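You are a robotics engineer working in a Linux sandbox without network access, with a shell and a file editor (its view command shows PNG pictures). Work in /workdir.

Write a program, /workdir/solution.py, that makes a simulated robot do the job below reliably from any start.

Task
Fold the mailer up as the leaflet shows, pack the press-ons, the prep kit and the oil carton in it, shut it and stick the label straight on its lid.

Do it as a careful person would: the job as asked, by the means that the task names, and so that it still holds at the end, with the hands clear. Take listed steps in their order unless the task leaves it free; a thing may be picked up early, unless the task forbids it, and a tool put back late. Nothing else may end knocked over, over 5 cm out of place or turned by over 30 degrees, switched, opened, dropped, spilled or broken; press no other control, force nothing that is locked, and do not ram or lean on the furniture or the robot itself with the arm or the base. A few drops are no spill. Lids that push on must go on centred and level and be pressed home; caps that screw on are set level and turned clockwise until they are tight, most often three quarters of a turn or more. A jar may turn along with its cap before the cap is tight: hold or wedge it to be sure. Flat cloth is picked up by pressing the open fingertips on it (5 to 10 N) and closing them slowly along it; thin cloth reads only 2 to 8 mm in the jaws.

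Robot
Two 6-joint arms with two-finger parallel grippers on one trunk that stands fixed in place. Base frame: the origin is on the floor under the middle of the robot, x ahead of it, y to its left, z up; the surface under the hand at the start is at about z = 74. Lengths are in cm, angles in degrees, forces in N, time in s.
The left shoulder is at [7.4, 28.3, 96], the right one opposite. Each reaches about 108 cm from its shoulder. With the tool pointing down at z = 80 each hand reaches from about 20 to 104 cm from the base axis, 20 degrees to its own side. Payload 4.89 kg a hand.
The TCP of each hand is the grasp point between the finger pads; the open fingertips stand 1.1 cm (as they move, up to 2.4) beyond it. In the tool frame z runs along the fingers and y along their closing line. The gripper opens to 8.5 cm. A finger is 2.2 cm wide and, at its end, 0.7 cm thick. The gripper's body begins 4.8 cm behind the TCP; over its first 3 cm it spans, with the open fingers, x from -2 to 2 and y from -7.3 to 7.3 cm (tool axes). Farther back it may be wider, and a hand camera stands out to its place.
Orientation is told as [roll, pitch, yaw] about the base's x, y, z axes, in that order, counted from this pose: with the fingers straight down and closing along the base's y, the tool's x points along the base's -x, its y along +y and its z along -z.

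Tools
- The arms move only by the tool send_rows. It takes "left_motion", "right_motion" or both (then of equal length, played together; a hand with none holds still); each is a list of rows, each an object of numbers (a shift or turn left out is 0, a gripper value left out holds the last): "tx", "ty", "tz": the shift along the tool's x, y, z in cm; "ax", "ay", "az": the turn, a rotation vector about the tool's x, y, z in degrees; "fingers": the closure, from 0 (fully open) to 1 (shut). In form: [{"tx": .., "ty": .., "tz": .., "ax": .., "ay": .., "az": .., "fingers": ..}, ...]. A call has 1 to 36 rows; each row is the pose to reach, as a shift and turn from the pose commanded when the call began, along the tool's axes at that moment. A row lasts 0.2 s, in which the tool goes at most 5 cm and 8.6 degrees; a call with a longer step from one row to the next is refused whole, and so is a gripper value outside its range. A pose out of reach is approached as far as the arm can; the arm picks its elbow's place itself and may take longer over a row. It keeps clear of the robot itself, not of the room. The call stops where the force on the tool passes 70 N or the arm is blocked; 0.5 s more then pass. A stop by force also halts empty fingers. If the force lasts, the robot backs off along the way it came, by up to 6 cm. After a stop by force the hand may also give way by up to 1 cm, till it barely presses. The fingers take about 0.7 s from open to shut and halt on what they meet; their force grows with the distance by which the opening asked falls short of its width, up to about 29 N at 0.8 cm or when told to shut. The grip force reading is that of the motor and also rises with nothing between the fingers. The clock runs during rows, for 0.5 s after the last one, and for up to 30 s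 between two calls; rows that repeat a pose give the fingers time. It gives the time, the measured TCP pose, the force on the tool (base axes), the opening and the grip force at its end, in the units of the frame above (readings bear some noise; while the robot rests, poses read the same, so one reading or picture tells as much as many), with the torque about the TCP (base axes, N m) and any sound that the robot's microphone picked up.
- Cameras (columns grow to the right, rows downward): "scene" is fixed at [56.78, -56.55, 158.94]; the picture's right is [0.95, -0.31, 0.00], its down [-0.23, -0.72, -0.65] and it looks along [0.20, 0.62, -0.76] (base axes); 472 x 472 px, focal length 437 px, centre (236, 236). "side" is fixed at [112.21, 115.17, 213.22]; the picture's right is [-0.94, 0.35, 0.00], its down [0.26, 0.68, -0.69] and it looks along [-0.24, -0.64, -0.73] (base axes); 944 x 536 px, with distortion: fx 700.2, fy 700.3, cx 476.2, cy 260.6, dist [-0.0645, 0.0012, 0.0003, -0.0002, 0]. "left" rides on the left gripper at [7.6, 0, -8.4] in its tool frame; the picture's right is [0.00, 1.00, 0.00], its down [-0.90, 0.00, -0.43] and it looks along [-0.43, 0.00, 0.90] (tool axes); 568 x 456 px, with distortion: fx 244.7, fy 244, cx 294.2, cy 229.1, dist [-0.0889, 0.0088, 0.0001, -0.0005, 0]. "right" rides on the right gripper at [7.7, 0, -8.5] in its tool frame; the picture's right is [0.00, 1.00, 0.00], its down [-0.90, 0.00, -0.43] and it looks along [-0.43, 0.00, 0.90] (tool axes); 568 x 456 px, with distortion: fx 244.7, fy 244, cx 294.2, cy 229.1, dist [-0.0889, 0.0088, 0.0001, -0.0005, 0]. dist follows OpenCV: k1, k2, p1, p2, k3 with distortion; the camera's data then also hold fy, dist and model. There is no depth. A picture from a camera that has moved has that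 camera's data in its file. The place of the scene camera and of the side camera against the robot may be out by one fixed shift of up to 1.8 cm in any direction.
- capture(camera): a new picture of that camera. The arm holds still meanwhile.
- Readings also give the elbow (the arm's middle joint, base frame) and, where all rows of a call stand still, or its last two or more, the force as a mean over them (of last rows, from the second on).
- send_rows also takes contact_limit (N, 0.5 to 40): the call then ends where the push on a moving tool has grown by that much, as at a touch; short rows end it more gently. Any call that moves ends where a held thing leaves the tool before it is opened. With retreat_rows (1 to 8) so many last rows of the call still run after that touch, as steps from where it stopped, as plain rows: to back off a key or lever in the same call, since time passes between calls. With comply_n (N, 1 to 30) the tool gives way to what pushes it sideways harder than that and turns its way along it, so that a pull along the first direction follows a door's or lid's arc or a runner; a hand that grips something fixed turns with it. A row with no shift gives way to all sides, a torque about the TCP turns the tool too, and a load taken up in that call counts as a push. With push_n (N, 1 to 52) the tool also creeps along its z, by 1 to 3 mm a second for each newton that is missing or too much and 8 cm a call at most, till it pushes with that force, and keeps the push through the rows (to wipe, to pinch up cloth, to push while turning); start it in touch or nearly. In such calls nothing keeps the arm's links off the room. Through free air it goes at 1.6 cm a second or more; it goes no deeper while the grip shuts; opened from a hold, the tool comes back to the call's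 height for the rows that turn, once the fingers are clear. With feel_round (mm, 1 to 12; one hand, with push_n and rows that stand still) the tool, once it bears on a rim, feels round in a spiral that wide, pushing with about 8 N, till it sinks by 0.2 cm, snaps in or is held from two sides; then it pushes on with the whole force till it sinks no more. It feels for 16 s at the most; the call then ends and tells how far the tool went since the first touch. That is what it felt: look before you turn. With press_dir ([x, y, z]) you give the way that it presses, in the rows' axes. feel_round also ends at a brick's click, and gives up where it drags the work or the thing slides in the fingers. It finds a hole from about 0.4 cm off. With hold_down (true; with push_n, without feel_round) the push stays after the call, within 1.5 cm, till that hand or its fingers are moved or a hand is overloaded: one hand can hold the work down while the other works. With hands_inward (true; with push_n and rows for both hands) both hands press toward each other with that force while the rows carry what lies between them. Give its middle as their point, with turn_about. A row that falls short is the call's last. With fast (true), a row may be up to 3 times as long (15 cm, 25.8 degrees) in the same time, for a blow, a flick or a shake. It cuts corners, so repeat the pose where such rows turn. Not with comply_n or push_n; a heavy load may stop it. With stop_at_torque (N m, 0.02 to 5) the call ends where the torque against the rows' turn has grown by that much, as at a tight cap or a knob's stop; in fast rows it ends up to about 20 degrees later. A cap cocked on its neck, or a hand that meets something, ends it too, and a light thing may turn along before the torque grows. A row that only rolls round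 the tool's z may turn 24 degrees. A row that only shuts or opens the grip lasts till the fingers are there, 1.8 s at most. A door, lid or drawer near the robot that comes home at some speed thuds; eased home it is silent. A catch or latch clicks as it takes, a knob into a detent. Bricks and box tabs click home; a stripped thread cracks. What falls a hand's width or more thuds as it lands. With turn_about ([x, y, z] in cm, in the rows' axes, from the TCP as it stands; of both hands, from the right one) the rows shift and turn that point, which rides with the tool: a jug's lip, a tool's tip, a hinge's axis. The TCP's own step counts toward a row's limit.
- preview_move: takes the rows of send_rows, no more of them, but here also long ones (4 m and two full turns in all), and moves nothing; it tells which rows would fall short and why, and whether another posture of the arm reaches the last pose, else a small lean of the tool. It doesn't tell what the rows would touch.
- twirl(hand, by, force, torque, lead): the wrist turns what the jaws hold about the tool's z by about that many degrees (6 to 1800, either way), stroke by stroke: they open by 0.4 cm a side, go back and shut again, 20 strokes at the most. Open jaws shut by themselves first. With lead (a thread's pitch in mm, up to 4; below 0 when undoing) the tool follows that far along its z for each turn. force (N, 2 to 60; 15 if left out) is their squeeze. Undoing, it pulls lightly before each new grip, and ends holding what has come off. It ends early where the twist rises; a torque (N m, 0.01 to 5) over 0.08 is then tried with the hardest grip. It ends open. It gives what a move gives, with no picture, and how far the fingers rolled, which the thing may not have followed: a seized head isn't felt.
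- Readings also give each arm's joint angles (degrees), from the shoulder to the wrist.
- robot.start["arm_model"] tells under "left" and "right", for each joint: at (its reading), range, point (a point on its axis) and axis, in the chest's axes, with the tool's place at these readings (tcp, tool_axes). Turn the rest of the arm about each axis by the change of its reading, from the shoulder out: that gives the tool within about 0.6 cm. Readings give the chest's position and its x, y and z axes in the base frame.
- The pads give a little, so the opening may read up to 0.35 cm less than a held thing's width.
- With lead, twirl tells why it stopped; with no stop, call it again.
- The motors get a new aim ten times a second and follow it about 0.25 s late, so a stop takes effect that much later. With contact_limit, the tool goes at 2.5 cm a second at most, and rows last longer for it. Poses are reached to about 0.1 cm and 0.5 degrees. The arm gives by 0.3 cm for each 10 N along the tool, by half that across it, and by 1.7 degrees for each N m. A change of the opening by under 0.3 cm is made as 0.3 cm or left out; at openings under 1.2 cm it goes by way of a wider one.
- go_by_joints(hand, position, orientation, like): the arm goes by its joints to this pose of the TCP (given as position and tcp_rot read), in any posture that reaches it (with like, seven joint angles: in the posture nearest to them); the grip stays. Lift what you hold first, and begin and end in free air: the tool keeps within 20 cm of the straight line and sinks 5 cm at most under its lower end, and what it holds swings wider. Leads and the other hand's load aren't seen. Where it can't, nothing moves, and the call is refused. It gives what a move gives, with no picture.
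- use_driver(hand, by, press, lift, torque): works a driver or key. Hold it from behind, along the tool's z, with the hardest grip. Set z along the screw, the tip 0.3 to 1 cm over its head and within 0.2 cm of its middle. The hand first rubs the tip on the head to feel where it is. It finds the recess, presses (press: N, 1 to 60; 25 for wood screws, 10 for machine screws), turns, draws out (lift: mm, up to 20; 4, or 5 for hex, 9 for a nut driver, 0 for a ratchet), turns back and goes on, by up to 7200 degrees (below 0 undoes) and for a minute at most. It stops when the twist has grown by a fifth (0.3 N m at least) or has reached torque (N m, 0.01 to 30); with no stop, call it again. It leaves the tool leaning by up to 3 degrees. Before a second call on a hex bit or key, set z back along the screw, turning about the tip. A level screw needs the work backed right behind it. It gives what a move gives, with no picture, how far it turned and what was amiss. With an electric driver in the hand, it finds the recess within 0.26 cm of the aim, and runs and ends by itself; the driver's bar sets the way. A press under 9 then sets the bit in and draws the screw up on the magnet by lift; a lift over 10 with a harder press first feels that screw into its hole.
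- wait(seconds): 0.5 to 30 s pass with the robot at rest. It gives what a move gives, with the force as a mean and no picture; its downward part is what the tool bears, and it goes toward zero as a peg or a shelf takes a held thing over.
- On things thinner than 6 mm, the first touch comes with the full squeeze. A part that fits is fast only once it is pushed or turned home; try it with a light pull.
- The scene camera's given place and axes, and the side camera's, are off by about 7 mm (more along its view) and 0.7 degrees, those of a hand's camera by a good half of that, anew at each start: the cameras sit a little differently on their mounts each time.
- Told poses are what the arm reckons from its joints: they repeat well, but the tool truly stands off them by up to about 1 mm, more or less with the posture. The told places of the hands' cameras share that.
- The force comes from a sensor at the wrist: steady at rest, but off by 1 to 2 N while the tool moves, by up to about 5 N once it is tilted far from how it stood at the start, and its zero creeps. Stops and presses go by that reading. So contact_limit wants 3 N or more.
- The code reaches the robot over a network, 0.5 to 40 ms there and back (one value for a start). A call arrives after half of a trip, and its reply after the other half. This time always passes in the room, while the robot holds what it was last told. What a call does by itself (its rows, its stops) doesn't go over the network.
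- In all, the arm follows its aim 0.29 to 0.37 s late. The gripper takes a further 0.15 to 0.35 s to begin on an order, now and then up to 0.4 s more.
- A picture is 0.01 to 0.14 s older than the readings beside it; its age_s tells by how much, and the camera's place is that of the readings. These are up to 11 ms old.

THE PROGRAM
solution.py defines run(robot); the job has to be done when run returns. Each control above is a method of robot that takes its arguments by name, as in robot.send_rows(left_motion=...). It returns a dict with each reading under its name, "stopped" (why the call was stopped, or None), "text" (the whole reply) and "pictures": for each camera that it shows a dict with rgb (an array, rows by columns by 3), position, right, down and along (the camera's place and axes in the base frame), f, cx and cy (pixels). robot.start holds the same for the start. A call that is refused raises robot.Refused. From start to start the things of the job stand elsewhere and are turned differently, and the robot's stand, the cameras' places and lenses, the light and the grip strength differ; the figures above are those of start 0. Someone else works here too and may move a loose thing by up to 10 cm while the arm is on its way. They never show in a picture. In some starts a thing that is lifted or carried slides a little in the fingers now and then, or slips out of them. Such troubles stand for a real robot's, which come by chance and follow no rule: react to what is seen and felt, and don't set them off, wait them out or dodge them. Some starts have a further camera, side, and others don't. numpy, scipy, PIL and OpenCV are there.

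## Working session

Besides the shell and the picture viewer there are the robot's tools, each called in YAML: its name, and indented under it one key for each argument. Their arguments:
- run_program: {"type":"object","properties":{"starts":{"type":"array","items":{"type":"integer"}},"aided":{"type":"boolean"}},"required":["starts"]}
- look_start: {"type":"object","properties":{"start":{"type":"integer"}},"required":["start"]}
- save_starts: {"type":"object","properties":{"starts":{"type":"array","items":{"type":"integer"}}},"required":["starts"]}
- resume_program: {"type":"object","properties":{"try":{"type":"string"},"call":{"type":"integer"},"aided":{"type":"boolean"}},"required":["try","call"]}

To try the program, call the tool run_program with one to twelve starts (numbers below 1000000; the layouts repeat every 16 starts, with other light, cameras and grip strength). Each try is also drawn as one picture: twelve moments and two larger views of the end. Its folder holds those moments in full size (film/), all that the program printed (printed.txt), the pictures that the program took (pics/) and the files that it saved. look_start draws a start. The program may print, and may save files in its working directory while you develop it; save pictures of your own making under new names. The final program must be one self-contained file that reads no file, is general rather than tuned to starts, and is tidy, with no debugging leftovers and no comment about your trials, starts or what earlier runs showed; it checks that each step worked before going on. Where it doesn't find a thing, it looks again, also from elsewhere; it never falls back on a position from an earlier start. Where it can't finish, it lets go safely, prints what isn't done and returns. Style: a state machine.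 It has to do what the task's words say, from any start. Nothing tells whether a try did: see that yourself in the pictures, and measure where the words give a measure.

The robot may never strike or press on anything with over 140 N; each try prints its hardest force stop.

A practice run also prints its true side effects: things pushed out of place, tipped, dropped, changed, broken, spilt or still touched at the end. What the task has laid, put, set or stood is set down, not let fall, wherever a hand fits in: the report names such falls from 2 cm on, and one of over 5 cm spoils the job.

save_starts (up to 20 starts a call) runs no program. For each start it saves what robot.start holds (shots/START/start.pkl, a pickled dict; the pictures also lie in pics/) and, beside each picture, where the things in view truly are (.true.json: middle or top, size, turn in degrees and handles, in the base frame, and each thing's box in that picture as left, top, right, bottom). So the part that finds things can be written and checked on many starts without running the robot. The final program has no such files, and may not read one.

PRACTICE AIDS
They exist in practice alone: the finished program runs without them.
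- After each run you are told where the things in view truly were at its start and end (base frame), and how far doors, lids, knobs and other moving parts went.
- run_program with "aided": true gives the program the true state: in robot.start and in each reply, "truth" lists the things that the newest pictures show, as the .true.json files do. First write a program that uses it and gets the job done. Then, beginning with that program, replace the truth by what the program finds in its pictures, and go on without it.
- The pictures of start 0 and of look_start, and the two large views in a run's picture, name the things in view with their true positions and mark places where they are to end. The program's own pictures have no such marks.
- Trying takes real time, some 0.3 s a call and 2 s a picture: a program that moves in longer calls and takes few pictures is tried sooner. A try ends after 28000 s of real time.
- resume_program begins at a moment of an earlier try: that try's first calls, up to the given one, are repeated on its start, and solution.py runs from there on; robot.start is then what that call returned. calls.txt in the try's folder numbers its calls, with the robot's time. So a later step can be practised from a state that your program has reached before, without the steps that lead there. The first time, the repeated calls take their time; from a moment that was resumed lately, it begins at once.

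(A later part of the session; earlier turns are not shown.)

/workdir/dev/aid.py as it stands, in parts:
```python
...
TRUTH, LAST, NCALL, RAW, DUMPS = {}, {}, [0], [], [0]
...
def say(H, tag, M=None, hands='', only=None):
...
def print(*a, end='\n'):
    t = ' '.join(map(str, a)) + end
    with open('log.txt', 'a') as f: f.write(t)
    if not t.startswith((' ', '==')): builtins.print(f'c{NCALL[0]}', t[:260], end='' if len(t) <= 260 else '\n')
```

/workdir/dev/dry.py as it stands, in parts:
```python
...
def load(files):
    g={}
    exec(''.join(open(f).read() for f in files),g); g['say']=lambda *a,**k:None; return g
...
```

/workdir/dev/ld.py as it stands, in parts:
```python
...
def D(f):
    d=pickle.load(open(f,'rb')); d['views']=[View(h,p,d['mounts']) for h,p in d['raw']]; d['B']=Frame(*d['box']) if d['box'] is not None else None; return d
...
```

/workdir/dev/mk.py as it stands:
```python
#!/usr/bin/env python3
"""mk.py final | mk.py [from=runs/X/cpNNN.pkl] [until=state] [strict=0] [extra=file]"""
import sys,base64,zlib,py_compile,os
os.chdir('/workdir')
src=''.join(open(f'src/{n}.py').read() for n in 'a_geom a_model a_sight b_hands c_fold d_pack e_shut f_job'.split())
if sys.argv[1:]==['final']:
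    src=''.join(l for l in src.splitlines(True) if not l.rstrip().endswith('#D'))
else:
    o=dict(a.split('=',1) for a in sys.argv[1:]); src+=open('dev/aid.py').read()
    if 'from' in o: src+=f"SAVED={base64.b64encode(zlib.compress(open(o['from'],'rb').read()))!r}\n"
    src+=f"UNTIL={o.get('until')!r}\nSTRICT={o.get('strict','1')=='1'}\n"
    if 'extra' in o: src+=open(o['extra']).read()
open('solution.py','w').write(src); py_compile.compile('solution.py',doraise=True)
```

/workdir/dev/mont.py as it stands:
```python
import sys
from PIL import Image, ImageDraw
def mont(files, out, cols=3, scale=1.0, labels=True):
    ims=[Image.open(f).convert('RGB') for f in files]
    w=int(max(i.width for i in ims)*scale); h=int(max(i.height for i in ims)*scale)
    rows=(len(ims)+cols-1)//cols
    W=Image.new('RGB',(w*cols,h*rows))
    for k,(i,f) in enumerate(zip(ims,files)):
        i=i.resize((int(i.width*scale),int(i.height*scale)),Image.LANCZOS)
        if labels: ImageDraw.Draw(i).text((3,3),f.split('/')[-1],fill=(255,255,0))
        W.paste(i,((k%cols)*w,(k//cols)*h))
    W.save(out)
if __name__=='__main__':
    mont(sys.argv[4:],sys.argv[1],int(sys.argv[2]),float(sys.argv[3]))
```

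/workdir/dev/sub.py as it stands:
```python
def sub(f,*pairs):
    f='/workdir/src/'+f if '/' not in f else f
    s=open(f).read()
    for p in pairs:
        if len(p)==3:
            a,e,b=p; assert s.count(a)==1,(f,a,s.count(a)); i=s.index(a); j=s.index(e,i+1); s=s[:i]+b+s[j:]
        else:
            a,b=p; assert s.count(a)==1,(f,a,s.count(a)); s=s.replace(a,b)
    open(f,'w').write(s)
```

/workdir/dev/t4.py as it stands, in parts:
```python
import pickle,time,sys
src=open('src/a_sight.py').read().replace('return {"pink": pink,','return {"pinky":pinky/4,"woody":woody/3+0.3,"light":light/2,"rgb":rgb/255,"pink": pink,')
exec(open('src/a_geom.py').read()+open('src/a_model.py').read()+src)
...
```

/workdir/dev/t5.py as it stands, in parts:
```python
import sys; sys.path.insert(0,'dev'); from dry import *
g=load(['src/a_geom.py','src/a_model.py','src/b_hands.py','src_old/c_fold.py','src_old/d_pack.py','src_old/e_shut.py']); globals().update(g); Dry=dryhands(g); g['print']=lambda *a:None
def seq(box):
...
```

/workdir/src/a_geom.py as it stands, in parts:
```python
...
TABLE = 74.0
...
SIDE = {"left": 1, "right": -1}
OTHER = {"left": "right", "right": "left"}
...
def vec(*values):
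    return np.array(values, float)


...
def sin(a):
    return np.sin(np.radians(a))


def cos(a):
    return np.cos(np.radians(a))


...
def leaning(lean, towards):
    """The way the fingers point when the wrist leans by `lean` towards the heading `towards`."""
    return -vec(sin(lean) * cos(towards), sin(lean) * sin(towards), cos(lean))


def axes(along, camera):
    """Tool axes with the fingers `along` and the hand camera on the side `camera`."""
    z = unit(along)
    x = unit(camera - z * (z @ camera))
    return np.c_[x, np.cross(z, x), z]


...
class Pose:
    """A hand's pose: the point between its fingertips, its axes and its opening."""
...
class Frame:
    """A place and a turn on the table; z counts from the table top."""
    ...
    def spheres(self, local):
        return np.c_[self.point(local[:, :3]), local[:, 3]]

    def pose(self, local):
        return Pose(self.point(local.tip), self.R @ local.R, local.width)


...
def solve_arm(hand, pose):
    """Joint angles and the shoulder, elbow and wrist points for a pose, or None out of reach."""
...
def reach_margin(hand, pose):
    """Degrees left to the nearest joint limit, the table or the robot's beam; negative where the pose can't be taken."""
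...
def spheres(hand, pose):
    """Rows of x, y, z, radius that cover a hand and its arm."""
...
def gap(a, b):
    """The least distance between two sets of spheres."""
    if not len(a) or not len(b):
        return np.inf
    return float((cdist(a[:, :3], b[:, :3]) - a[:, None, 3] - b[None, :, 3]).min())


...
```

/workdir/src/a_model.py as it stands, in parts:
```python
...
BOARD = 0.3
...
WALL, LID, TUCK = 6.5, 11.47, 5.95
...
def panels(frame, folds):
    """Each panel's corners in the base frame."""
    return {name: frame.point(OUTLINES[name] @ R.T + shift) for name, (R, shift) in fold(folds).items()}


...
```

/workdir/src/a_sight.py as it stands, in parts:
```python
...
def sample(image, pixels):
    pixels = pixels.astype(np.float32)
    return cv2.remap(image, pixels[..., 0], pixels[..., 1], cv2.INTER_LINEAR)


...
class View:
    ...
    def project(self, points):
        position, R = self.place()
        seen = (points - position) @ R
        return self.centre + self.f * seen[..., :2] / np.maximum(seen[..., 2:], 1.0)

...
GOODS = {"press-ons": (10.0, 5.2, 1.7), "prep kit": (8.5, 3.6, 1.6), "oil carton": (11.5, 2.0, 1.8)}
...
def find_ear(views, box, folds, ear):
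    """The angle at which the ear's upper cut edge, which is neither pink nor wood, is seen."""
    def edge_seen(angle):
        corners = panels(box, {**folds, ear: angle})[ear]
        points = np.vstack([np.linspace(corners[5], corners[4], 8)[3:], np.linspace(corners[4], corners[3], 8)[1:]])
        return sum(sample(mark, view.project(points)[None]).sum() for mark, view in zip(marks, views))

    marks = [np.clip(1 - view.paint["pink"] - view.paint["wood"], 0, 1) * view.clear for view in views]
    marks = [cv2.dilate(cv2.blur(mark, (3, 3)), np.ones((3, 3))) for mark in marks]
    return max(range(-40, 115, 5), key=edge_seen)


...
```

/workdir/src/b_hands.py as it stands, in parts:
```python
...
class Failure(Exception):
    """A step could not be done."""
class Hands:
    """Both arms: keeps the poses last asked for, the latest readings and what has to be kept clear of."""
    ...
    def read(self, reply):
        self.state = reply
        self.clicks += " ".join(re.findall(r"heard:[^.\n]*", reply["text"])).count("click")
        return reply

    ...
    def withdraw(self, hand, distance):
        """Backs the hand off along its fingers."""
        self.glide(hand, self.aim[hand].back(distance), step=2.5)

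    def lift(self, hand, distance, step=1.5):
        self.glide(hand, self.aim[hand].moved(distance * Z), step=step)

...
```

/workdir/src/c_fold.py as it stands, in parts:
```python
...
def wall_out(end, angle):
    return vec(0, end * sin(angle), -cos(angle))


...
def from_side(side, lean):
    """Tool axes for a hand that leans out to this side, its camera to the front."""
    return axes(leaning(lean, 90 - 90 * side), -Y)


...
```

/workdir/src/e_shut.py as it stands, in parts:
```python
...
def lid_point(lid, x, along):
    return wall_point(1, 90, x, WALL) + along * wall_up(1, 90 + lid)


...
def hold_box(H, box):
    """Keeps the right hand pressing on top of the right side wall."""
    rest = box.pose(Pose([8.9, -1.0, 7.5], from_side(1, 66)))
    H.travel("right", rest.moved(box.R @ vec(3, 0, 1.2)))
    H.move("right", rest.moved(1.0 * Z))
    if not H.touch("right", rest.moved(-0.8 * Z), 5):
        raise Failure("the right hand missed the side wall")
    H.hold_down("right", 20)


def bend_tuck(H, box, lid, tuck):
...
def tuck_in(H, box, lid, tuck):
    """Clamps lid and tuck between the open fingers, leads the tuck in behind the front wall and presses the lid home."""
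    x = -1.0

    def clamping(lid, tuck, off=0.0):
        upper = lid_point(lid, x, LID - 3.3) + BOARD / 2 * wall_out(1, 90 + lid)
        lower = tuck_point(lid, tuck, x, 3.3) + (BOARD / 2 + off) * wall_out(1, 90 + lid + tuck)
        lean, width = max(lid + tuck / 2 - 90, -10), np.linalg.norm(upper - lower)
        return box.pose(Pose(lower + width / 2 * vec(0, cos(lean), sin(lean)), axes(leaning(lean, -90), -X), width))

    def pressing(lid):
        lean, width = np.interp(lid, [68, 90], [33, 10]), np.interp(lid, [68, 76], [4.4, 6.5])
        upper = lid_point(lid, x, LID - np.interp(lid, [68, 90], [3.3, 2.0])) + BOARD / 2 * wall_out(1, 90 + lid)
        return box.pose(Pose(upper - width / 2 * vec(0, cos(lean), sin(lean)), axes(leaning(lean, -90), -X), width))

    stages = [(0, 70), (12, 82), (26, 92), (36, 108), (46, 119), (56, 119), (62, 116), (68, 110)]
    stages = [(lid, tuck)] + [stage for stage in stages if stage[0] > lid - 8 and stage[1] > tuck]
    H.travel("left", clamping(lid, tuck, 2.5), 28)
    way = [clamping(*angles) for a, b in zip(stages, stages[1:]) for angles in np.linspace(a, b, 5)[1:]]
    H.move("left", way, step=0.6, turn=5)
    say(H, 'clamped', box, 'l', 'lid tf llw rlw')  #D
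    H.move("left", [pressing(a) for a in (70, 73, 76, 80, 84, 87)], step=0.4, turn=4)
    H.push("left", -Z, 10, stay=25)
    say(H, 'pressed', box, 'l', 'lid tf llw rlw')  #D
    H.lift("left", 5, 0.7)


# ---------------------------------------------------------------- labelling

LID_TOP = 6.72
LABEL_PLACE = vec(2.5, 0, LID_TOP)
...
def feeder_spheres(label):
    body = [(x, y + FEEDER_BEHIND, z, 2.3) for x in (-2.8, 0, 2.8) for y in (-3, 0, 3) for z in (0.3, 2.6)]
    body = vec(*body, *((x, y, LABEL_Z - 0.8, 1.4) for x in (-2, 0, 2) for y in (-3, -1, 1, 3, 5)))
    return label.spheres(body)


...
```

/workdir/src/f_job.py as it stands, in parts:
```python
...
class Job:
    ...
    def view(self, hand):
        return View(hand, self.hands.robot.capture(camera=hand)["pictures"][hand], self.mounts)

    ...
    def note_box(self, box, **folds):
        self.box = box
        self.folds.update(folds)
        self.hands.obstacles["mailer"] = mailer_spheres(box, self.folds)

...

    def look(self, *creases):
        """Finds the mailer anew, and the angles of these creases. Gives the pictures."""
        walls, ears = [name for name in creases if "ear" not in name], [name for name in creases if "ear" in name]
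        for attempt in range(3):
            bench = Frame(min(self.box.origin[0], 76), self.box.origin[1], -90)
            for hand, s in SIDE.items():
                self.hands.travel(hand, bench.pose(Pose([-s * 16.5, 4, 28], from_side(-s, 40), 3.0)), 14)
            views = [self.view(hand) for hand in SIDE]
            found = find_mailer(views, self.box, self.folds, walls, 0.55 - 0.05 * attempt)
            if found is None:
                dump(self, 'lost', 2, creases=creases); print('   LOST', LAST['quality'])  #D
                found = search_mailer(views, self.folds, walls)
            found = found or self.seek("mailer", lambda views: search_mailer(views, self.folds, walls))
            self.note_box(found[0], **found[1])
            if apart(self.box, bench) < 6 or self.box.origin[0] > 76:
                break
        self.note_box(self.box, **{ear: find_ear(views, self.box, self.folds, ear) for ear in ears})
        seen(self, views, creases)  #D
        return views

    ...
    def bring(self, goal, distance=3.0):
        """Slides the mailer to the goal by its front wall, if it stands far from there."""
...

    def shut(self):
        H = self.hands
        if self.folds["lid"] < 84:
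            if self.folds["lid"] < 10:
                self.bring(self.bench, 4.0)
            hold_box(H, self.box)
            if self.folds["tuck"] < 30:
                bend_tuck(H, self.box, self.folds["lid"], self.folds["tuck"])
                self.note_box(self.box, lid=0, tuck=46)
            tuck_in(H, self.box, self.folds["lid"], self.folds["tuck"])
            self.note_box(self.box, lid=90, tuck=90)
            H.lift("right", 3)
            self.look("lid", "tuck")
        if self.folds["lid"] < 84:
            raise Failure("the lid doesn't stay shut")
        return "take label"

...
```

```bash
cd /workdir; grep -n -A14 '== shut' runs/047_start46/log.txt | cut -c1-200 | head -40; echo; grep -B3 -A12 'ears: ' runs/047_start39/log.txt | cut -c1-200; grep -A14 '== shut' runs/047_start39/log.txt | cut -c1-200| head -30; sed -n 62,67p runs/047_start44/calls.txt | cut -c1-600; sed -n 383,387p runs/047_start46/calls.txt | cut -c1-600; ls runs/047_start46/pics | tail -22
```

```text
79:== shut c369 t=839
80- [clamped] c384 L[-1.0,-3.4,8.9] F[2,0,2] w3.99 off[-0.1,0.2]-1 lid=68 llw=91 rlw=90 tf=102
81-   STOP 385 in row 11 (right hand): the arm was blocked (forearm on something outside); the commanded pose is now the measured one
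82-shut: stopped in row 11 (right hand): the arm was blocked (forearm on something outside); the commanded pose is now the measured one
83- [failed] c385 L[-1.0,-6.6,6.6] F[0,0,0] w6.50 R[9.0,-0.8,7.0] F[2,-1,3] w0.00 off[-0.1,0.1]-0 lid=85 riw=85 rwt=94 tf=94
84:== shut c392 t=894
85- look c396 [ 61.4  16.7 -89.9] err(-0.13,-0.06,0.1) q0.80 lid=82/85 tuck=93/94
86- [clamped] c401 L[-1.0,-5.8,7.3] F[0,0,-1] w6.88 off[-0.1,0.1]-0 lid=85 rlw=90 tf=94
87- [pressed] c403 L[-1.0,-6.4,5.5] F[-1,0,10] w6.73 off[-0.1,0.1]-0 lid=91 rlw=90 tf=88
88- look c409 [ 61.6  16.9 -89.7] err(-0.04,-0.01,0.3) q0.79 lid=91/91 tuck=90/88
89-== take label c409 t=934
90-  label (-0.11,0.02,0.4) (array([44.98, -2.16,  7.5 ]), -21, 0, [81.4, 81.6]) None
91- [pinched] c414 R[-0.0,-2.6,8.3] F[-1,-2,0] w0.04 off[-42.8,-13.8]21 
92-== stick label c415 t=947
93-  label (-3.41,-42.38,-20.6) (array([ 2.6 ,  1.33, 13.2 ]), 0, 41, [84.5, 89.9]) (array([ 0.12,  0.14, -0.1 , 40.3 ]), 0.7619047619047619)
94-== check c443 t=1005
95- look c447 [ 61.5  16.9 -89.7] err(0.04,-0.03,0.3) q0.78 lid=87/92
96-  label (-2.01,-42.48,-20.6) (array([ 2.47, -0.06,  6.6 ]), 0, 2, [80.4, 80.8]) None
97-  stuck (array([2.51, 0.03, 0.  ]), 0.3619391536423109)
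98-The mailer is folded, packed, shut and labelled.

 [flap] c145 L[-6.0,-3.2,2.1] F[-2,2,-1] w0.00 off[0.1,0.1]-0 bw=84 lbe=-16 lfe=156
 [flap] c151 L[-6.0,3.4,2.4] F[-2,0,-1] w0.00 off[0.1,0.1]-0 bw=81 lbe=150
 look c159 [ 66.5  -0.4 -92.7] err(0.06,-0.05,0.3) q0.83 front=73/73 back=80/80 left front ear=-40/91 left back ear=90/88
ears: a left ear doesn't stay folded
 [failed] c159 L[-17.0,2.5,28.0] F[-1,0,-1] w3.04 R[16.0,4.0,28.1] F[1,-1,0] w3.08 off[-0.0,-0.1]-0 rbe=-20
== ears c162 t=392
 look c166 [ 66.5  -0.4 -92.6] err(0.06,-0.02,0.4) q0.72 front=73/73 back=79/80 left front ear=-40/91 left back ear=90/88 right front ear=-40/0 right back ear=-25/-20
 [flap] c174 L[-6.0,-3.2,2.1] F[-1,2,-1] w0.00 off[-0.0,0.0]-0 bw=80 lfe=157
 look c182 [ 67.2  -0.6 -90.6] err(0.09,-0.08,0.4) q0.71 front=73/73 back=80/80 left front ear=95/94 left back ear=90/88
 [flap] c190 R[6.0,-3.2,2.2] F[1,-1,0] w0.00 off[-0.1,0.0]-0 bw=81 lfe=94 rbe=-20 rfe=156
 [flap] c196 R[5.9,3.9,2.6] F[3,-2,0] w0.00 off[-0.1,0.1]1 bw=74 lfe=94 rbe=152
 look c204 [ 67.9  -0.5 -92.3] err(-0.00,-0.13,0.7) q0.88 front=72/73 back=74/74 right front ear=95/91 right back ear=90/89
== sides c204 t=492
 [rise] c213 L[-9.9,-0.5,11.9] F[-2,1,-1] w0.00 off[-0.0,0.2]-1 lfe=94 liw=5 low=85 lwt=6
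 [roll] c214 L[-7.6,1.6,2.7] F[-2,-2,13] w3.96 off[-0.0,0.2]-1 bw=77 lfe=94 liw=106 lwt=41
 [closed] c217 L[-9.1,1.7,1.9] F[2,-1,-1] w0.92 off[-0.0,0.2]-1 liw=122 low=90 lwt=57 row=1
== shut c353 t=818
 [clamped] c368 L[-1.1,-3.4,8.9] F[0,-1,2] w4.20 off[-0.1,0.1]-0 lid=67 llw=90 rlw=91 tf=104
 [pressed] c370 L[-1.1,-6.5,5.5] F[-1,0,10] w6.64 off[-0.1,0.1]-0 lid=91 rlw=91 tf=88
 look c376 [ 65.5   0.3 -89.5] err(0.05,-0.01,0.5) q0.70 lid=83/91 tuck=93/88
shut: the lid doesn't stay shut
 [failed] c376 L[-16.2,4.2,28.0] F[-1,1,-1] w2.95 R[16.8,3.9,28.0] F[1,-1,-1] w3.00 off[-0.0,-0.1]-1 riw=85 rwt=94
== shut c379 t=885
 look c383 [ 65.4   0.3 -89.6] err(0.01,0.00,0.4) q0.75 lid=83/91 tuck=91/88
 [clamped] c388 L[-1.0,-5.9,7.2] F[0,0,-1] w6.80 off[-0.2,-0.0]-0 lid=91 rlw=91 tf=88
 [pressed] c390 L[-1.0,-6.4,5.5] F[-2,1,10] w6.64 off[-0.2,-0.0]-0 lid=91 rlw=91 tf=88
 look c396 [ 65.4   0.6 -89.7] err(0.05,-0.01,0.3) q0.75 lid=93/91 tuck=90/88
== take label c396 t=920
  label (0.08,-0.14,-0.0) (array([35.27, 29.74,  7.5 ]), 28, 0, [81.4, 81.6]) None
 [pinched] c401 R[0.0,-2.6,8.3] F[-2,1,0] w0.04 off[-45.2,-10.0]-28 
== stick label c402 t=935
  label (28.68,-32.84,28.0) (array([ 2.4 ,  1.34, 13.3 ]), 0, 41, [84.6, 90.1]) (array([-2.000e-02,  2.600e-01,  4.200e-01,  3.978e+01]), 0.7647058823529411)
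== check c430 t=995
 look c434 [ 65.4   0.6 -89.5] err(0.03,-0.05,0.5) q0.76 lid=95/92
  label (29.88,-32.84,28.0) (array([2.35, 0.15, 6.6 ]), 0, 2, [80.4, 80.8]) None
  stuck (array([2.41, 0.17, 0.  ]), 0.27385081990234994)
The mailer is folded, packed, shut and labelled.
62 121.8 s send_rows
63 123.6 s send_rows
64 125.0 s send_rows
65 126.2 s send_rows
66 126.2 s capture
67 126.2 s capture
383 882.9 s send_rows
384 885.5 s send_rows
385 888.9 s send_rows
386 888.9 s capture
387 888.9 s capture
438_scene.json
438_scene.png
439_left.json
439_left.png
440_right.json
440_right.png
447_left.json
447_left.png
448_right.json
448_right.png
460_left.json
460_left.png
461_right.json
461_right.png
464_right.json
464_right.png
471_left.json
471_left.png
500_left.json
500_left.png
501_right.json
501_right.png
```

```bash
cd /workdir; ls runs/047_start46/pics | grep png | tr '\n' ' '; echo; ls runs/047_start39/ | tr '\n' ' '; python dev/mont.py v/m.png 3 1 runs/047_start46/pics/43[89]*.png runs/047_start46/pics/440*.png
```

```text
000_left.png 000_right.png 000_scene.png 000_side.png 003_left.png 004_right.png 008_left.png 009_right.png 013_left.png 014_right.png 016_left.png 019_left.png 023_right.png 026_right.png 030_left.png 044_left.png 058_left.png 074_left.png 075_right.png 090_left.png 091_right.png 104_left.png 105_right.png 119_left.png 120_right.png 132_left.png 133_right.png 145_left.png 146_right.png 166_left.png 167_right.png 177_left.png 178_right.png 218_left.png 219_right.png 229_left.png 230_right.png 253_left.png 254_right.png 277_left.png 278_right.png 302_left.png 303_right.png 327_left.png 328_right.png 330_left.png 338_right.png 347_left.png 348_right.png 350_left.png 358_right.png 366_left.png 367_right.png 369_left.png 376_right.png 385_left.png 386_right.png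 402_left.png 403_right.png 418_left.png 419_right.png 438_scene.png 439_left.png 440_right.png 447_left.png 448_right.png 460_left.png 461_right.png 464_right.png 471_left.png 500_left.png 501_right.png 
all022.pkl calls.txt cp000.pkl cp022.pkl cp060.pkl cp082.pkl cp101.pkl cp137.pkl cp162.pkl cp204.pkl cp266.pkl cp321.pkl cp353.pkl cp379.pkl cp396.pkl cp402.pkl cp430.pkl film film.png good024.pkl good035.pkl good047.pkl good268.pkl good287.pkl good305.pkl held275.pkl held294.pkl held312.pkl label398.pkl label405.pkl label434.pkl log.txt look060.pkl look071.pkl look082.pkl look101.pkl look137.pkl look159.pkl look166.pkl look182.pkl look204.pkl look233.pkl look243.pkl look266.pkl look285.pkl look303.pkl look321.pkl look337.pkl look353.pkl look376.pkl look383.pkl look396.pkl look434.pkl pics printed.txt solution.py 
```

View /workdir/v/m.png

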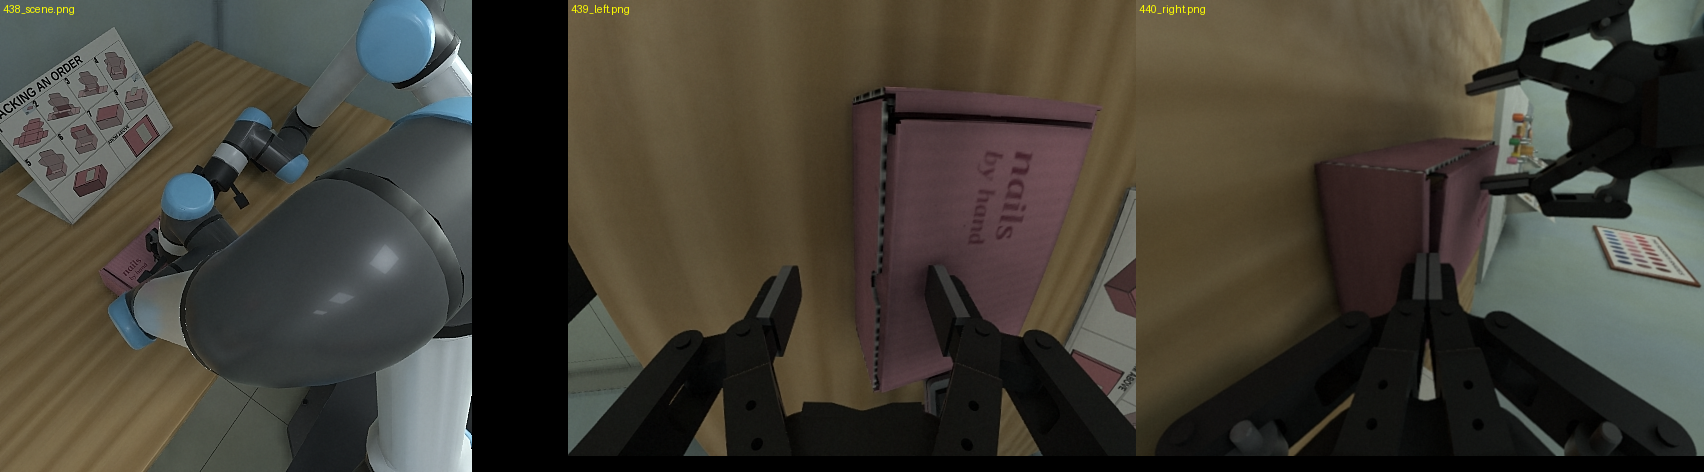

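```bash
cd /workdir; cat > dev/t8.py <<'E'
exec(open('/workdir/dev/ld.py').read())
for name,B,L in (('46',Frame(61.4,16.8,-90),Frame(59.5,-28.1,-111)),('42',Frame(58.4,8.7,-92),Frame(54.9,-35.3,-103)),('44',Frame(61,10,-90),Frame(63.2,-35.2,-125))):
    p=B.pose(Pose([8.9,-1,7.1],from_side(1,66)))
    q,pts=solve_arm('right',p); print(name,q,np.array(pts).round(1).tolist(),reach_margin('right',p),gap(spheres('right',p),feeder_spheres(L)))
E
python dev/t8.py; python - <<'E'
import json
print(json.load(open('/workdir/runs/047_start46/pics/438_scene.json')))
E
python dev/mont.py v/m.png 2 1 runs/047_start46/film/*9*.png runs/047_start46/film/*10*.png; ls runs/047_start46/film
```

```text
46 [ 12.3   50.5  104.14 180.22  26.8   28.2 ] [[6.0, -42.0, 96.0], [38.0, -35.0, 123.0], [54.4, -31.4, 87.6], [51.6, -18.3, 87.6], [60.4, -16.4, 91.9]] 11.802748554785484 0.12343292216308077
42 [  4.65  43.92 117.73 176.24  24.85  16.  ] [[6.0, -42.0, 96.0], [35.4, -39.6, 126.6], [47.7, -38.6, 89.4], [46.6, -25.3, 89.4], [56.2, -24.5, 91.9]] 9.852702986446808 2.3346486226051
44 [  5.62  45.5  111.21 169.12  24.61  13.6 ] [[6.0, -42.0, 96.0], [36.2, -39.0, 125.8], [51.6, -37.5, 89.8], [50.3, -24.2, 89.8], [60.0, -23.2, 91.9]] 9.611464022521314 4.937565617978674
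{'position': [16.88, 48.37, 159.83], 'right': [-0.8076, -0.5897, 0.0], 'down': [-0.4759, 0.6517, -0.5906], 'along': [0.3483, -0.477, -0.8069], 'f': 433.6, 'cx': 236.0, 'cy': 236.0, 'age_s': 0.085}
00_0s.png
01_42s.png
02_78s.png
03_119s.png
04_183s.png
05_261s.png
06_325s.png
07_461s.png
08_644s.png
09_799s.png
10_889s.png
11_1013s.png
```

```bash
cd /workdir; cat dev/t6.py; cat dev/dry.py; cat dev/t7.py; python dev/t7.py
```

```text
import sys,pickle,time; sys.path.insert(0,'dev'); from dry import *
g=load([f'src/{n}.py' for n in 'a_geom a_model a_sight b_hands c_fold d_pack e_shut f_job'.split()]); globals().update(g); Dry=dryhands(g)
from col import truth
np.set_printoptions(precision=1,suppress=True,linewidth=160)
TAB={0:(56,-65,65),4:(46,-70,60),7:(56,-75,55),10:(41,-70,60),12:(36,-65,65),13:(56,-55,75),14:(36,-65,65),15:(51,-70,60)}
LEAF={0:(110.4,4.7,-80),4:(96.5,-9.5,-93),7:(107.9,-9,-95),10:(90.5,4.5,-91),12:(90.4,6.8,-98),13:(107.3,-6,-87),14:(88.6,-2,-84),15:(101,-5.3,-79)}
for i in TAB:
    T=truth(i); F=lambda n:Frame(*T[n]['centre'][:2],T[n]['yaw']); t0=time.time()
    job=Job.__new__(Job); H=job.hands=Dry(); H.aim['right']=Pose([55,-50,110],DOWN,8.5); job.folds=dict.fromkeys(BLANK,0.); job.goods={}; job.table=TAB[i]
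    job.note_box(F('mailer')); job.note_label(F('label')); job.leaflet=Frame(*LEAF[i]); H.obstacles["leaflet"] = cover(leaflet_face(job.leaflet.shifted(0, 1))[0], 2.5, 1.3)
    for n in GOODS: job.note_good(n,F(n))
    job.bench=job.choose_bench(); way=job.turning_way(); space=job.work_space()
    print(i,'bench',job.bench.values,'way',len(way),'gap',round(min(gap(f.spheres(FLAT_BLANK),np.vstack([H.obstacles['feeder'],H.obstacles['leaflet']])) for f in way),1),end=' ')
    while True:
        w=[n for n,p in job.goods.items() if gap(good_spheres(n,p),space)<1]
        if not w: break
        n=max(w,key=lambda n:grasp_room(H,n,handiest(H,n,job.goods[n])[0])); job.goods[n],tilt=handiest(H,n,job.goods[n]); r=grasp_room(H,n,job.goods[n],tilt); print(tilt if tilt!=UPRIGHT else '',end='')
        p=job.parking_place(n,space); job.note_good(n,p); print(n[:4],f'room{r:.1f}',p.values,end=' ')
    k=0
    while not job.lies_ready():
        job.note_box(drag(H,job.turning_way(),job.table[0])); k+=1
        if k>9: break
    H.log.clear(); H.touch=lambda h,p,f=4,s=0:(H.move(h,p),f<6)[1]; raise_front_wall(H,job.box,0); print('fw',[round(v[0]) for v in H.log.values()],end=' ')
    L=F('label'); print([round(reach_margin('right',L.pose(Pose([0,-7,7.5],axes(leaning(l,-90),X),3)))) for l in (55,50,45,40,35)],end=' '); rm=min(reach_margin('right',p) for p in (over_label(L),L.pose(Pose([0,-7,7.5],LABEL_HOLD,3)),L.pose(Pose([0,-2.6,15],LABEL_HOLD,3))))
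    print('strokes',k,'label reach',round(rm),f'{time.time()-t0:.0f}s')
import sys,inspect
from collections import defaultdict
def load(files):
    g={}
    exec(''.join(open(f).read() for f in files),g); g['say']=lambda *a,**k:None; return g
def dryhands(g):
    np=g['np']
    class Dry(g['Hands']):
        def __init__(s):
            s.aim={h:g['Pose']([55,30*k,105],g['DOWN'],8.5) for h,k in g['SIDE'].items()}; s.load={h:None for h in s.aim}; s.obstacles={}; s.clicks=0
            s.log=defaultdict(lambda:[99,99,99]); s.tag=''; s.state=defaultdict(float); s.widths={}
        def pose(s,h): return s.aim[h]
        def width(s,h): return s.aim[h].width
        def settle(s,h): pass
        def travel(s,h,goal,height=12): s.move(h,goal)
        def move_both(s,ways,**o):
            fn=next(f.function for f in inspect.stack(0)[1:] if f.function not in('move','glide','travel','grip','touch','push','hold_down','withdraw','lift','pin','unpin','leave_wall'))
            for h,w in ways.items():
                for p in ([w] if isinstance(w,g['Pose']) else w):
                    s.aim[h]=p; e=s.log[s.tag+fn+' '+h[0]]; e[0]=min(e[0],g['reach_margin'](h,p))
                    e[1]=min(e[1],g['gap'](g['spheres'](h,p),g['spheres'](g['OTHER'][h],s.aim[g['OTHER'][h]])))
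            return 'contact_limit' in o
    return Dry
import sys,pickle,time; sys.path.insert(0,'dev'); from dry import *
g=load([f'src/{n}.py' for n in 'a_geom a_model a_sight b_hands c_fold d_pack e_shut f_job'.split()]); globals().update(g); Dry=dryhands(g)
from col import truth
np.set_printoptions(precision=0,suppress=True,linewidth=160)
for i in range(16):
    T=truth(i); F=lambda n:Frame(*T[n]['centre'][:2],T[n]['yaw']) if n in T else None
    out=f'{i:2d} M{F("mailer").values} '
    for n in GOODS:
        p=F(n)
        if p is None: out+=f' {n[:4]} ?'; continue
        r=max(min(reach_margin('left',f.pose(grasp(n))),reach_margin('left',over_good(f))) for f in (p,p.shifted(0,0,180)))
        out+=f' {n[:4]}{p.values} {r:.0f}'
    L=F('label'); lf=F('packing leaflet')
    if L: out+=f' L{L.values} '+str([round(reach_margin('right',p)) for p in (over_label(L),L.pose(Pose([0,-7,7.5],LABEL_HOLD,3)),L.pose(Pose([0,-2.6,15],LABEL_HOLD,3)))])
    if lf: out+=f' leaf{lf.values}'
    print(out)Traceback (most recent call last):
  File "/workdir/dev/t7.py", line 11, in <module>
    r=max(min(reach_margin('left',f.pose(grasp(n))),reach_margin('left',over_good(f))) for f in (p,p.shifted(0,0,180)))
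  File "/workdir/dev/t7.py", line 11, in <genexpr>
    r=max(min(reach_margin('left',f.pose(grasp(n))),reach_margin('left',over_good(f))) for f in (p,p.shifted(0,0,180)))
                                                                        ~~~~~~~~~^^^
  File "<string>", line 1115, in over_good
TypeError: 'Frame' object is not subscriptable
```

```bash
cd /workdir; cat > dev/t8.py <<'E'
exec(open('/workdir/dev/ld.py').read())
for name,B,L in (('46',Frame(61.4,16.8,-90),Frame(59.5,-28.1,-111)),('42',Frame(58.4,8.7,-92),Frame(54.9,-35.3,-103)),('44',Frame(61,10,-90),Frame(63.2,-35.2,-125)),('39',Frame(66,0,-90),Frame(95,-35.2,-125))):
  for lean,h in ((66,0),(66,10),(66,20),(62,0),(62,15),(58,0)):
    p=B.pose(Pose([8.9,-1,7.1],axes(leaning(lean,h),-Y)))
    q,pts=solve_arm('right',p); print(name,lean,h,q,np.array(pts)[2].round(1).tolist(),round(reach_margin('right',p),1),round(gap(spheres('right',p),feeder_spheres(L)),1))
E
python dev/t8.py
cat > dev/t9.py <<'E'
exec(open('/workdir/dev/ld.py').read())
import re
def find_ear2(views, box, folds, ear):
    def edge_seen(angle):
        corners = panels(box, {**folds, ear: angle})[ear]
        points = np.vstack([np.linspace(corners[5], corners[4], 8)[3:], np.linspace(corners[4], corners[3], 8)[1:]])
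        return sum(sample(mark, view.project(points)[None]).sum() for mark, view in zip(marks, views))
    marks = [np.clip(1 - view.paint["pink"] - view.paint["wood"], 0, 1) for view in views]
    marks = [cv2.morphologyEx(cv2.blur(mark, (3, 3)), cv2.MORPH_TOPHAT, np.ones((9, 9), np.uint8))*view.clear for mark,view in zip(marks,views)]
    marks = [cv2.dilate(mark, np.ones((3, 3))) for mark in marks]
    s={a:edge_seen(a) for a in range(-40,115,5)}
    a=max(s,key=s.get); return a,round(float(s[a]),1),round(float(max(v for k,v in s.items() if abs(k-a)>25)),1)
for f in sorted(glob.glob('runs/04[5-9]*/look*.pkl')):
    d=D(f); ears=[c for c in d['creases'] if 'ear' in c]
    for e in ears:
        print(f[5:],e,find_ear(d['views'],d['B'],d['folds'],e),find_ear2(d['views'],d['B'],d['folds'],e),round(d['truth'].get('mailer '+e,{}).get('now',np.nan)))
E
python dev/t9.py
```

```text
46 66 0 [ 12.3   50.5  104.14 180.22  26.8   28.2 ] [54.4, -31.4, 87.6] 11.8 0.1
46 66 10 [ 11.81  48.23  99.34 151.64  24.06   8.55] [57.6, -31.2, 91.2] 9.1 3.2
46 66 20 [ 12.01  48.06  90.75 121.48  25.22 -10.61] [62.2, -30.0, 94.9] 10.2 6.8
46 62 0 [ 13.08  48.03 104.37 175.45  30.68  26.33] [54.5, -30.7, 89.7] 15.7 1.9
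46 62 15 [ 12.55  46.48  95.47 137.35  28.1    1.97] [59.7, -30.1, 94.4] 13.1 6.3
46 58 0 [ 13.95  45.88 104.22 171.19  34.61  25.12] [54.6, -29.9, 91.6] 19.6 3.6
42 66 0 [  4.65  43.92 117.73 176.24  24.85  16.  ] [47.7, -38.6, 89.4] 9.9 2.3
42 66 10 [  4.53  40.91 111.81 144.98  24.24  -4.38] [51.7, -38.4, 93.3] 9.2 5.3
42 66 20 [  5.13  41.1  102.68 117.19  27.05 -20.91] [56.9, -37.4, 96.4] 12.1 8.3
42 62 0 [  5.55  41.49 117.67 173.04  28.92  15.77] [47.9, -37.9, 91.2] 13.9 3.8
42 62 15 [  5.55  39.32 107.77 133.38  28.9   -8.4 ] [54.0, -37.3, 96.0] 13.9 7.9
42 58 0 [  6.56  39.31 117.36 170.07  33.01  15.87] [48.2, -37.1, 92.9] 18.0 5.3
44 66 0 [  5.62  45.5  111.21 169.12  24.61  13.6 ] [51.6, -37.5, 89.8] 9.6 4.9
44 66 10 [  5.58  43.39 104.63 138.19  24.38  -6.67] [55.7, -37.1, 93.6] 9.4 6.3
44 66 20 [  6.2   44.42  94.85 111.08  27.48 -22.71] [61.0, -36.0, 96.7] 12.5 8.6
44 62 0 [  6.45  43.36 111.11 166.4   28.68  13.55] [51.8, -36.8, 91.5] 13.7 6.1
44 62 15 [  6.56  42.31 100.36 127.23  29.15 -10.37] [58.0, -36.0, 96.3] 14.1 8.3
44 58 0 [  7.4   41.43 110.78 163.85  32.76  13.77] [52.0, -36.0, 93.2] 17.8 7.2
39 66 0 [ -4.52  42.13 107.59 139.68  24.4  -10.99] [54.1, -45.8, 93.7] 9.4 21.3
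39 66 10 [ -3.87  42.95  98.   112.64  27.51 -27.17] [59.5, -45.6, 96.7] 12.5 17.6
39 66 20 [ -2.69  46.25  87.1   92.44  32.56 -37.38] [65.1, -44.8, 98.5] 17.6 14.1
39 62 0 [ -3.72  40.78 107.57 141.4   28.23  -7.88] [54.2, -45.1, 94.8] 13.2 22.1
39 62 15 [ -2.66  42.98  93.74 107.02  32.72 -26.97] [61.8, -44.6, 98.6] 17.7 16.9
39 58 0 [ -2.81  39.46 107.39 142.38  32.11  -5.29] [54.4, -44.4, 96.0] 17.1 22.9
045_start42/look198.pkl left front ear 95 (95, 6.2, 0.4) 91
045_start42/look198.pkl left back ear 90 (90, 3.8, 0.0) 84
045_start42/look220.pkl right front ear 90 (90, 8.3, 1.0) 90
045_start42/look220.pkl right back ear 90 (90, 5.9, 0.6) 91
045_start44/look289.pkl left front ear 90 (90, 5.9, 0.4) 90
045_start44/look289.pkl left back ear 90 (90, 3.6, 0.2) 86
045_start44/look311.pkl right front ear 95 (95, 7.0, 0.5) 92
045_start44/look311.pkl right back ear 90 (90, 4.4, 0.2) 89
047_start39/look159.pkl left front ear -40 (90, 6.1, 0.2) 91
047_start39/look159.pkl left back ear 90 (90, 3.7, 0.1) 88
047_start39/look166.pkl left front ear -40 (90, 5.9, 0.3) 91
047_start39/look166.pkl left back ear 90 (90, 3.7, 0.2) 88
047_start39/look166.pkl right front ear -40 (0, 13.5, 1.1) 0
047_start39/look166.pkl right back ear -25 (-25, 5.6, 0.0) -20
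047_start39/look182.pkl left front ear 95 (95, 6.6, 0.4) 94
047_start39/look182.pkl left back ear 90 (90, 3.8, 0.1) 88
047_start39/look204.pkl right front ear 95 (95, 7.9, 0.6) 91
047_start39/look204.pkl right back ear 90 (90, 5.8, 0.4) 89
047_start42/look168.pkl left front ear 95 (95, 5.8, 0.4) 91
047_start42/look168.pkl left back ear 90 (90, 4.0, 0.2) 87
047_start42/look190.pkl right front ear 90 (90, 8.4, 0.8) 90
047_start42/look190.pkl right back ear 90 (90, 5.5, 0.4) 91
047_start44/look255.pkl left front ear 90 (90, 5.9, 0.4) 89
047_start44/look255.pkl left back ear 90 (90, 4.0, 0.1) 86
047_start44/look277.pkl right front ear 90 (90, 7.7, 0.5) 91
047_start44/look277.pkl right back ear 90 (90, 4.2, 0.2) 92
047_start46/look213.pkl left front ear 90 (90, 6.1, 0.2) 90
047_start46/look213.pkl left back ear 90 (90, 3.8, 0.0) 87
047_start46/look235.pkl right front ear 95 (95, 8.3, 0.5) 91
047_start46/look235.pkl right back ear 90 (90, 5.2, 0.3) 89
```

```bash
cd /workdir; python - <<'E'
exec(open('dev/sub.py').read())
sub('a_sight.py',('''    marks = [np.clip(1 - view.paint["pink"] - view.paint["wood"], 0, 1) * view.clear for view in views]
    marks = [cv2.dilate(cv2.blur(mark, (3, 3)), np.ones((3, 3))) for mark in marks]
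''','''    def thin_lines(view):
        other = cv2.blur(np.clip(1 - view.paint["pink"] - view.paint["wood"], 0, 1), (3, 3))
        return cv2.dilate(view.clear * cv2.morphologyEx(other, cv2.MORPH_TOPHAT, np.ones((9, 9))), np.ones((3, 3)))

    marks = [thin_lines(view) for view in views]
'''))
sub('e_shut.py',('Pose([8.9, -1.0, 7.5], from_side(1, 66))','Pose([8.9, -1.0, 7.5], axes(leaning(66, 15), -Y))'),
('''    say(H, 'pressed', box, 'l', 'lid tf llw rlw')  #D
    H.lift("left", 5, 0.7)
''','''    say(H, 'pressed', box, 'l', 'lid tf llw rlw')  #D
    shortfall = H.pose("left").tip[2] - pressing(90).tip[2]
    print(f'   shortfall {shortfall:.2f}')  #D
    H.lift("left", 5, 0.7)
    if shortfall > 0.4:
        raise Failure("the lid doesn't go all the way down")
'''))
sub('f_job.py',('''    def look(self, *creases):
        """Finds the mailer anew, and the angles of these creases. Gives the pictures."""''','''    def look(self, *creases, also=()):
        """Finds the mailer anew, and the angles of these creases, with the help of further pictures. Gives them all."""'''),
('''            views = [self.view(hand) for hand in SIDE]
            found = find_mailer''','''            views = [*also, *(self.view(hand) for hand in SIDE)]
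            found = find_mailer'''),
('''            H.lift("right", 3)
            self.look("lid", "tuck")''','''            H.lift("right", 1)
            H.withdraw("right", 8)
            self.look("lid", "tuck", also=[self.view("right")])'''))
s=open('dev/aid.py').read()
s+='''
import sys
_move_both = Hands.move_both
def _watched(H, ways, *a, **k):
    f, names = sys._getframe(1), []
    while f and len(names) < 2:
        if f.f_code.co_name not in ('move', 'glide', 'grip', 'touch', 'push', 'hold_down', 'withdraw', 'lift', 'pin', 'come_down', 'move_both', '_watched'): names.append(f.f_code.co_name)
        f = f.f_back
    for h, w in ways.items():
        w = [w] if isinstance(w, Pose) else list(w)
        S = [spheres(h, p) for p in w]
        g = {n: min(gap(s, b) for s in S) for n, b in H.obstacles.items() if n != 'mailer'}
        if 'peel_label' in names: g.pop('feeder')
        if h == 'left' and ({'pick', 'set_down', 'fetch'} & set(names)): g = {n: v for n, v in g.items() if n not in GOODS}
        g['table'] = min(min((s[12:, 2] - 6 - TABLE).min() if len(s) > 12 else 9, (s[4:12, 2] - s[4:12, 3] - TABLE).min() + 1) for s in S if True) if 'raise_front_wall' not in names else 9
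        g['reach'] = min(reach_margin(h, p) for p in w) / 3
        g['other'] = min(gap(s, spheres(OTHER[h], H.aim[OTHER[h]])) for s in S) + 1 if len(ways) == 1 else 9
        low = {n: round(v, 1) for n, v in g.items() if v < 1.2}
        if low: print(f'   CLOSE c{NCALL[0]} {h} {"<".join(names)} {low}')
    return _move_both(H, ways, *a, **k)
Hands.move_both = _watched
'''
open('dev/aid.py','w').write(s)
E
python - <<'E'
exec(open('/workdir/dev/ld.py').read())
lean, width = 10,6.5
print(lid_point(90,-1,LID-2)+BOARD/2*wall_out(1,180)-width/2*vec(0,cos(lean),sin(lean)))
E
python dev/mk.py strict=0; grep -h pressed runs/04[4-7]*/log.txt | cut -c1-100
```

```text
[-1.   -6.8   6.24]
 [pressed] c372 L[-1.0,-6.6,5.6] F[0,-1,10] w6.59 off[0.1,0.1]0 lid=91 rlw=92 tf=88
 [pressed] c464 L[-1.0,-6.5,6.8] F[-1,1,10] w6.62 off[-0.0,0.2]0 lid=83 rlw=90 tf=96
 [pressed] c484 L[-1.0,-6.5,6.8] F[1,-1,10] w6.55 off[0.0,0.4]0 lid=83 rlw=90 tf=96
 [pressed] c504 L[-1.0,-6.4,6.8] F[0,2,10] w6.55 off[0.0,0.3]-0 lid=83 rlw=90 tf=96
 [pressed] c524 L[-1.0,-6.4,6.8] F[0,-1,10] w6.59 off[0.1,0.3]-0 lid=83 rlw=90 tf=96
 [pressed] c544 L[-1.0,-6.4,6.8] F[1,0,10] w6.55 off[-0.0,0.3]0 lid=83 rlw=90 tf=96
 [pressed] c370 L[-1.1,-6.5,5.5] F[-1,0,10] w6.64 off[-0.1,0.1]-0 lid=91 rlw=91 tf=88
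 [pressed] c390 L[-1.0,-6.4,5.5] F[-2,1,10] w6.64 off[-0.2,-0.0]-0 lid=91 rlw=91 tf=88
 [pressed] c346 L[-1.0,-6.6,5.5] F[0,0,9] w6.55 off[0.1,0.1]0 lid=91 rlw=92 tf=88
 [pressed] c451 L[-1.0,-6.5,5.4] F[0,-1,10] w6.62 off[0.0,0.2]0 lid=91 rlw=92 tf=88
 [pressed] c403 L[-1.0,-6.4,5.5] F[-1,0,10] w6.73 off[-0.1,0.1]-0 lid=91 rlw=90 tf=88
```

```bash
cd /workdir; python - <<'E'
exec(open('dev/sub.py').read())
sub('e_shut.py',('''    shortfall = H.pose("left").tip[2] - pressing(90).tip[2]
    print(f'   shortfall {shortfall:.2f}')  #D
    H.lift("left", 5, 0.7)
    if shortfall > 0.4:
''','''    down = H.pose("left").tip[2] < pressing(90).tip[2]
    H.lift("left", 5, 0.7)
    if not down:
'''))
sub('f_job.py',('''    def shut(self):''','''        if self.folds["lid"] < 84:
            raise''','''    def shut(self):
        H = self.hands
        if self.folds["lid"] < 10:
            self.bring(self.bench, 4.0)
        hold_box(H, self.box)
        if self.folds["tuck"] < 30:
            bend_tuck(H, self.box, self.folds["lid"], self.folds["tuck"])
            self.note_box(self.box, lid=0, tuck=46)
        tuck_in(H, self.box, self.folds["lid"], self.folds["tuck"])
        self.note_box(self.box, lid=90, tuck=90)
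        H.lift("right", 1)
        H.withdraw("right", 8)
        self.look("lid", "tuck", also=[self.view("right")])
'''))
E
python dev/mk.py strict=0
```

```text
(no output)
```

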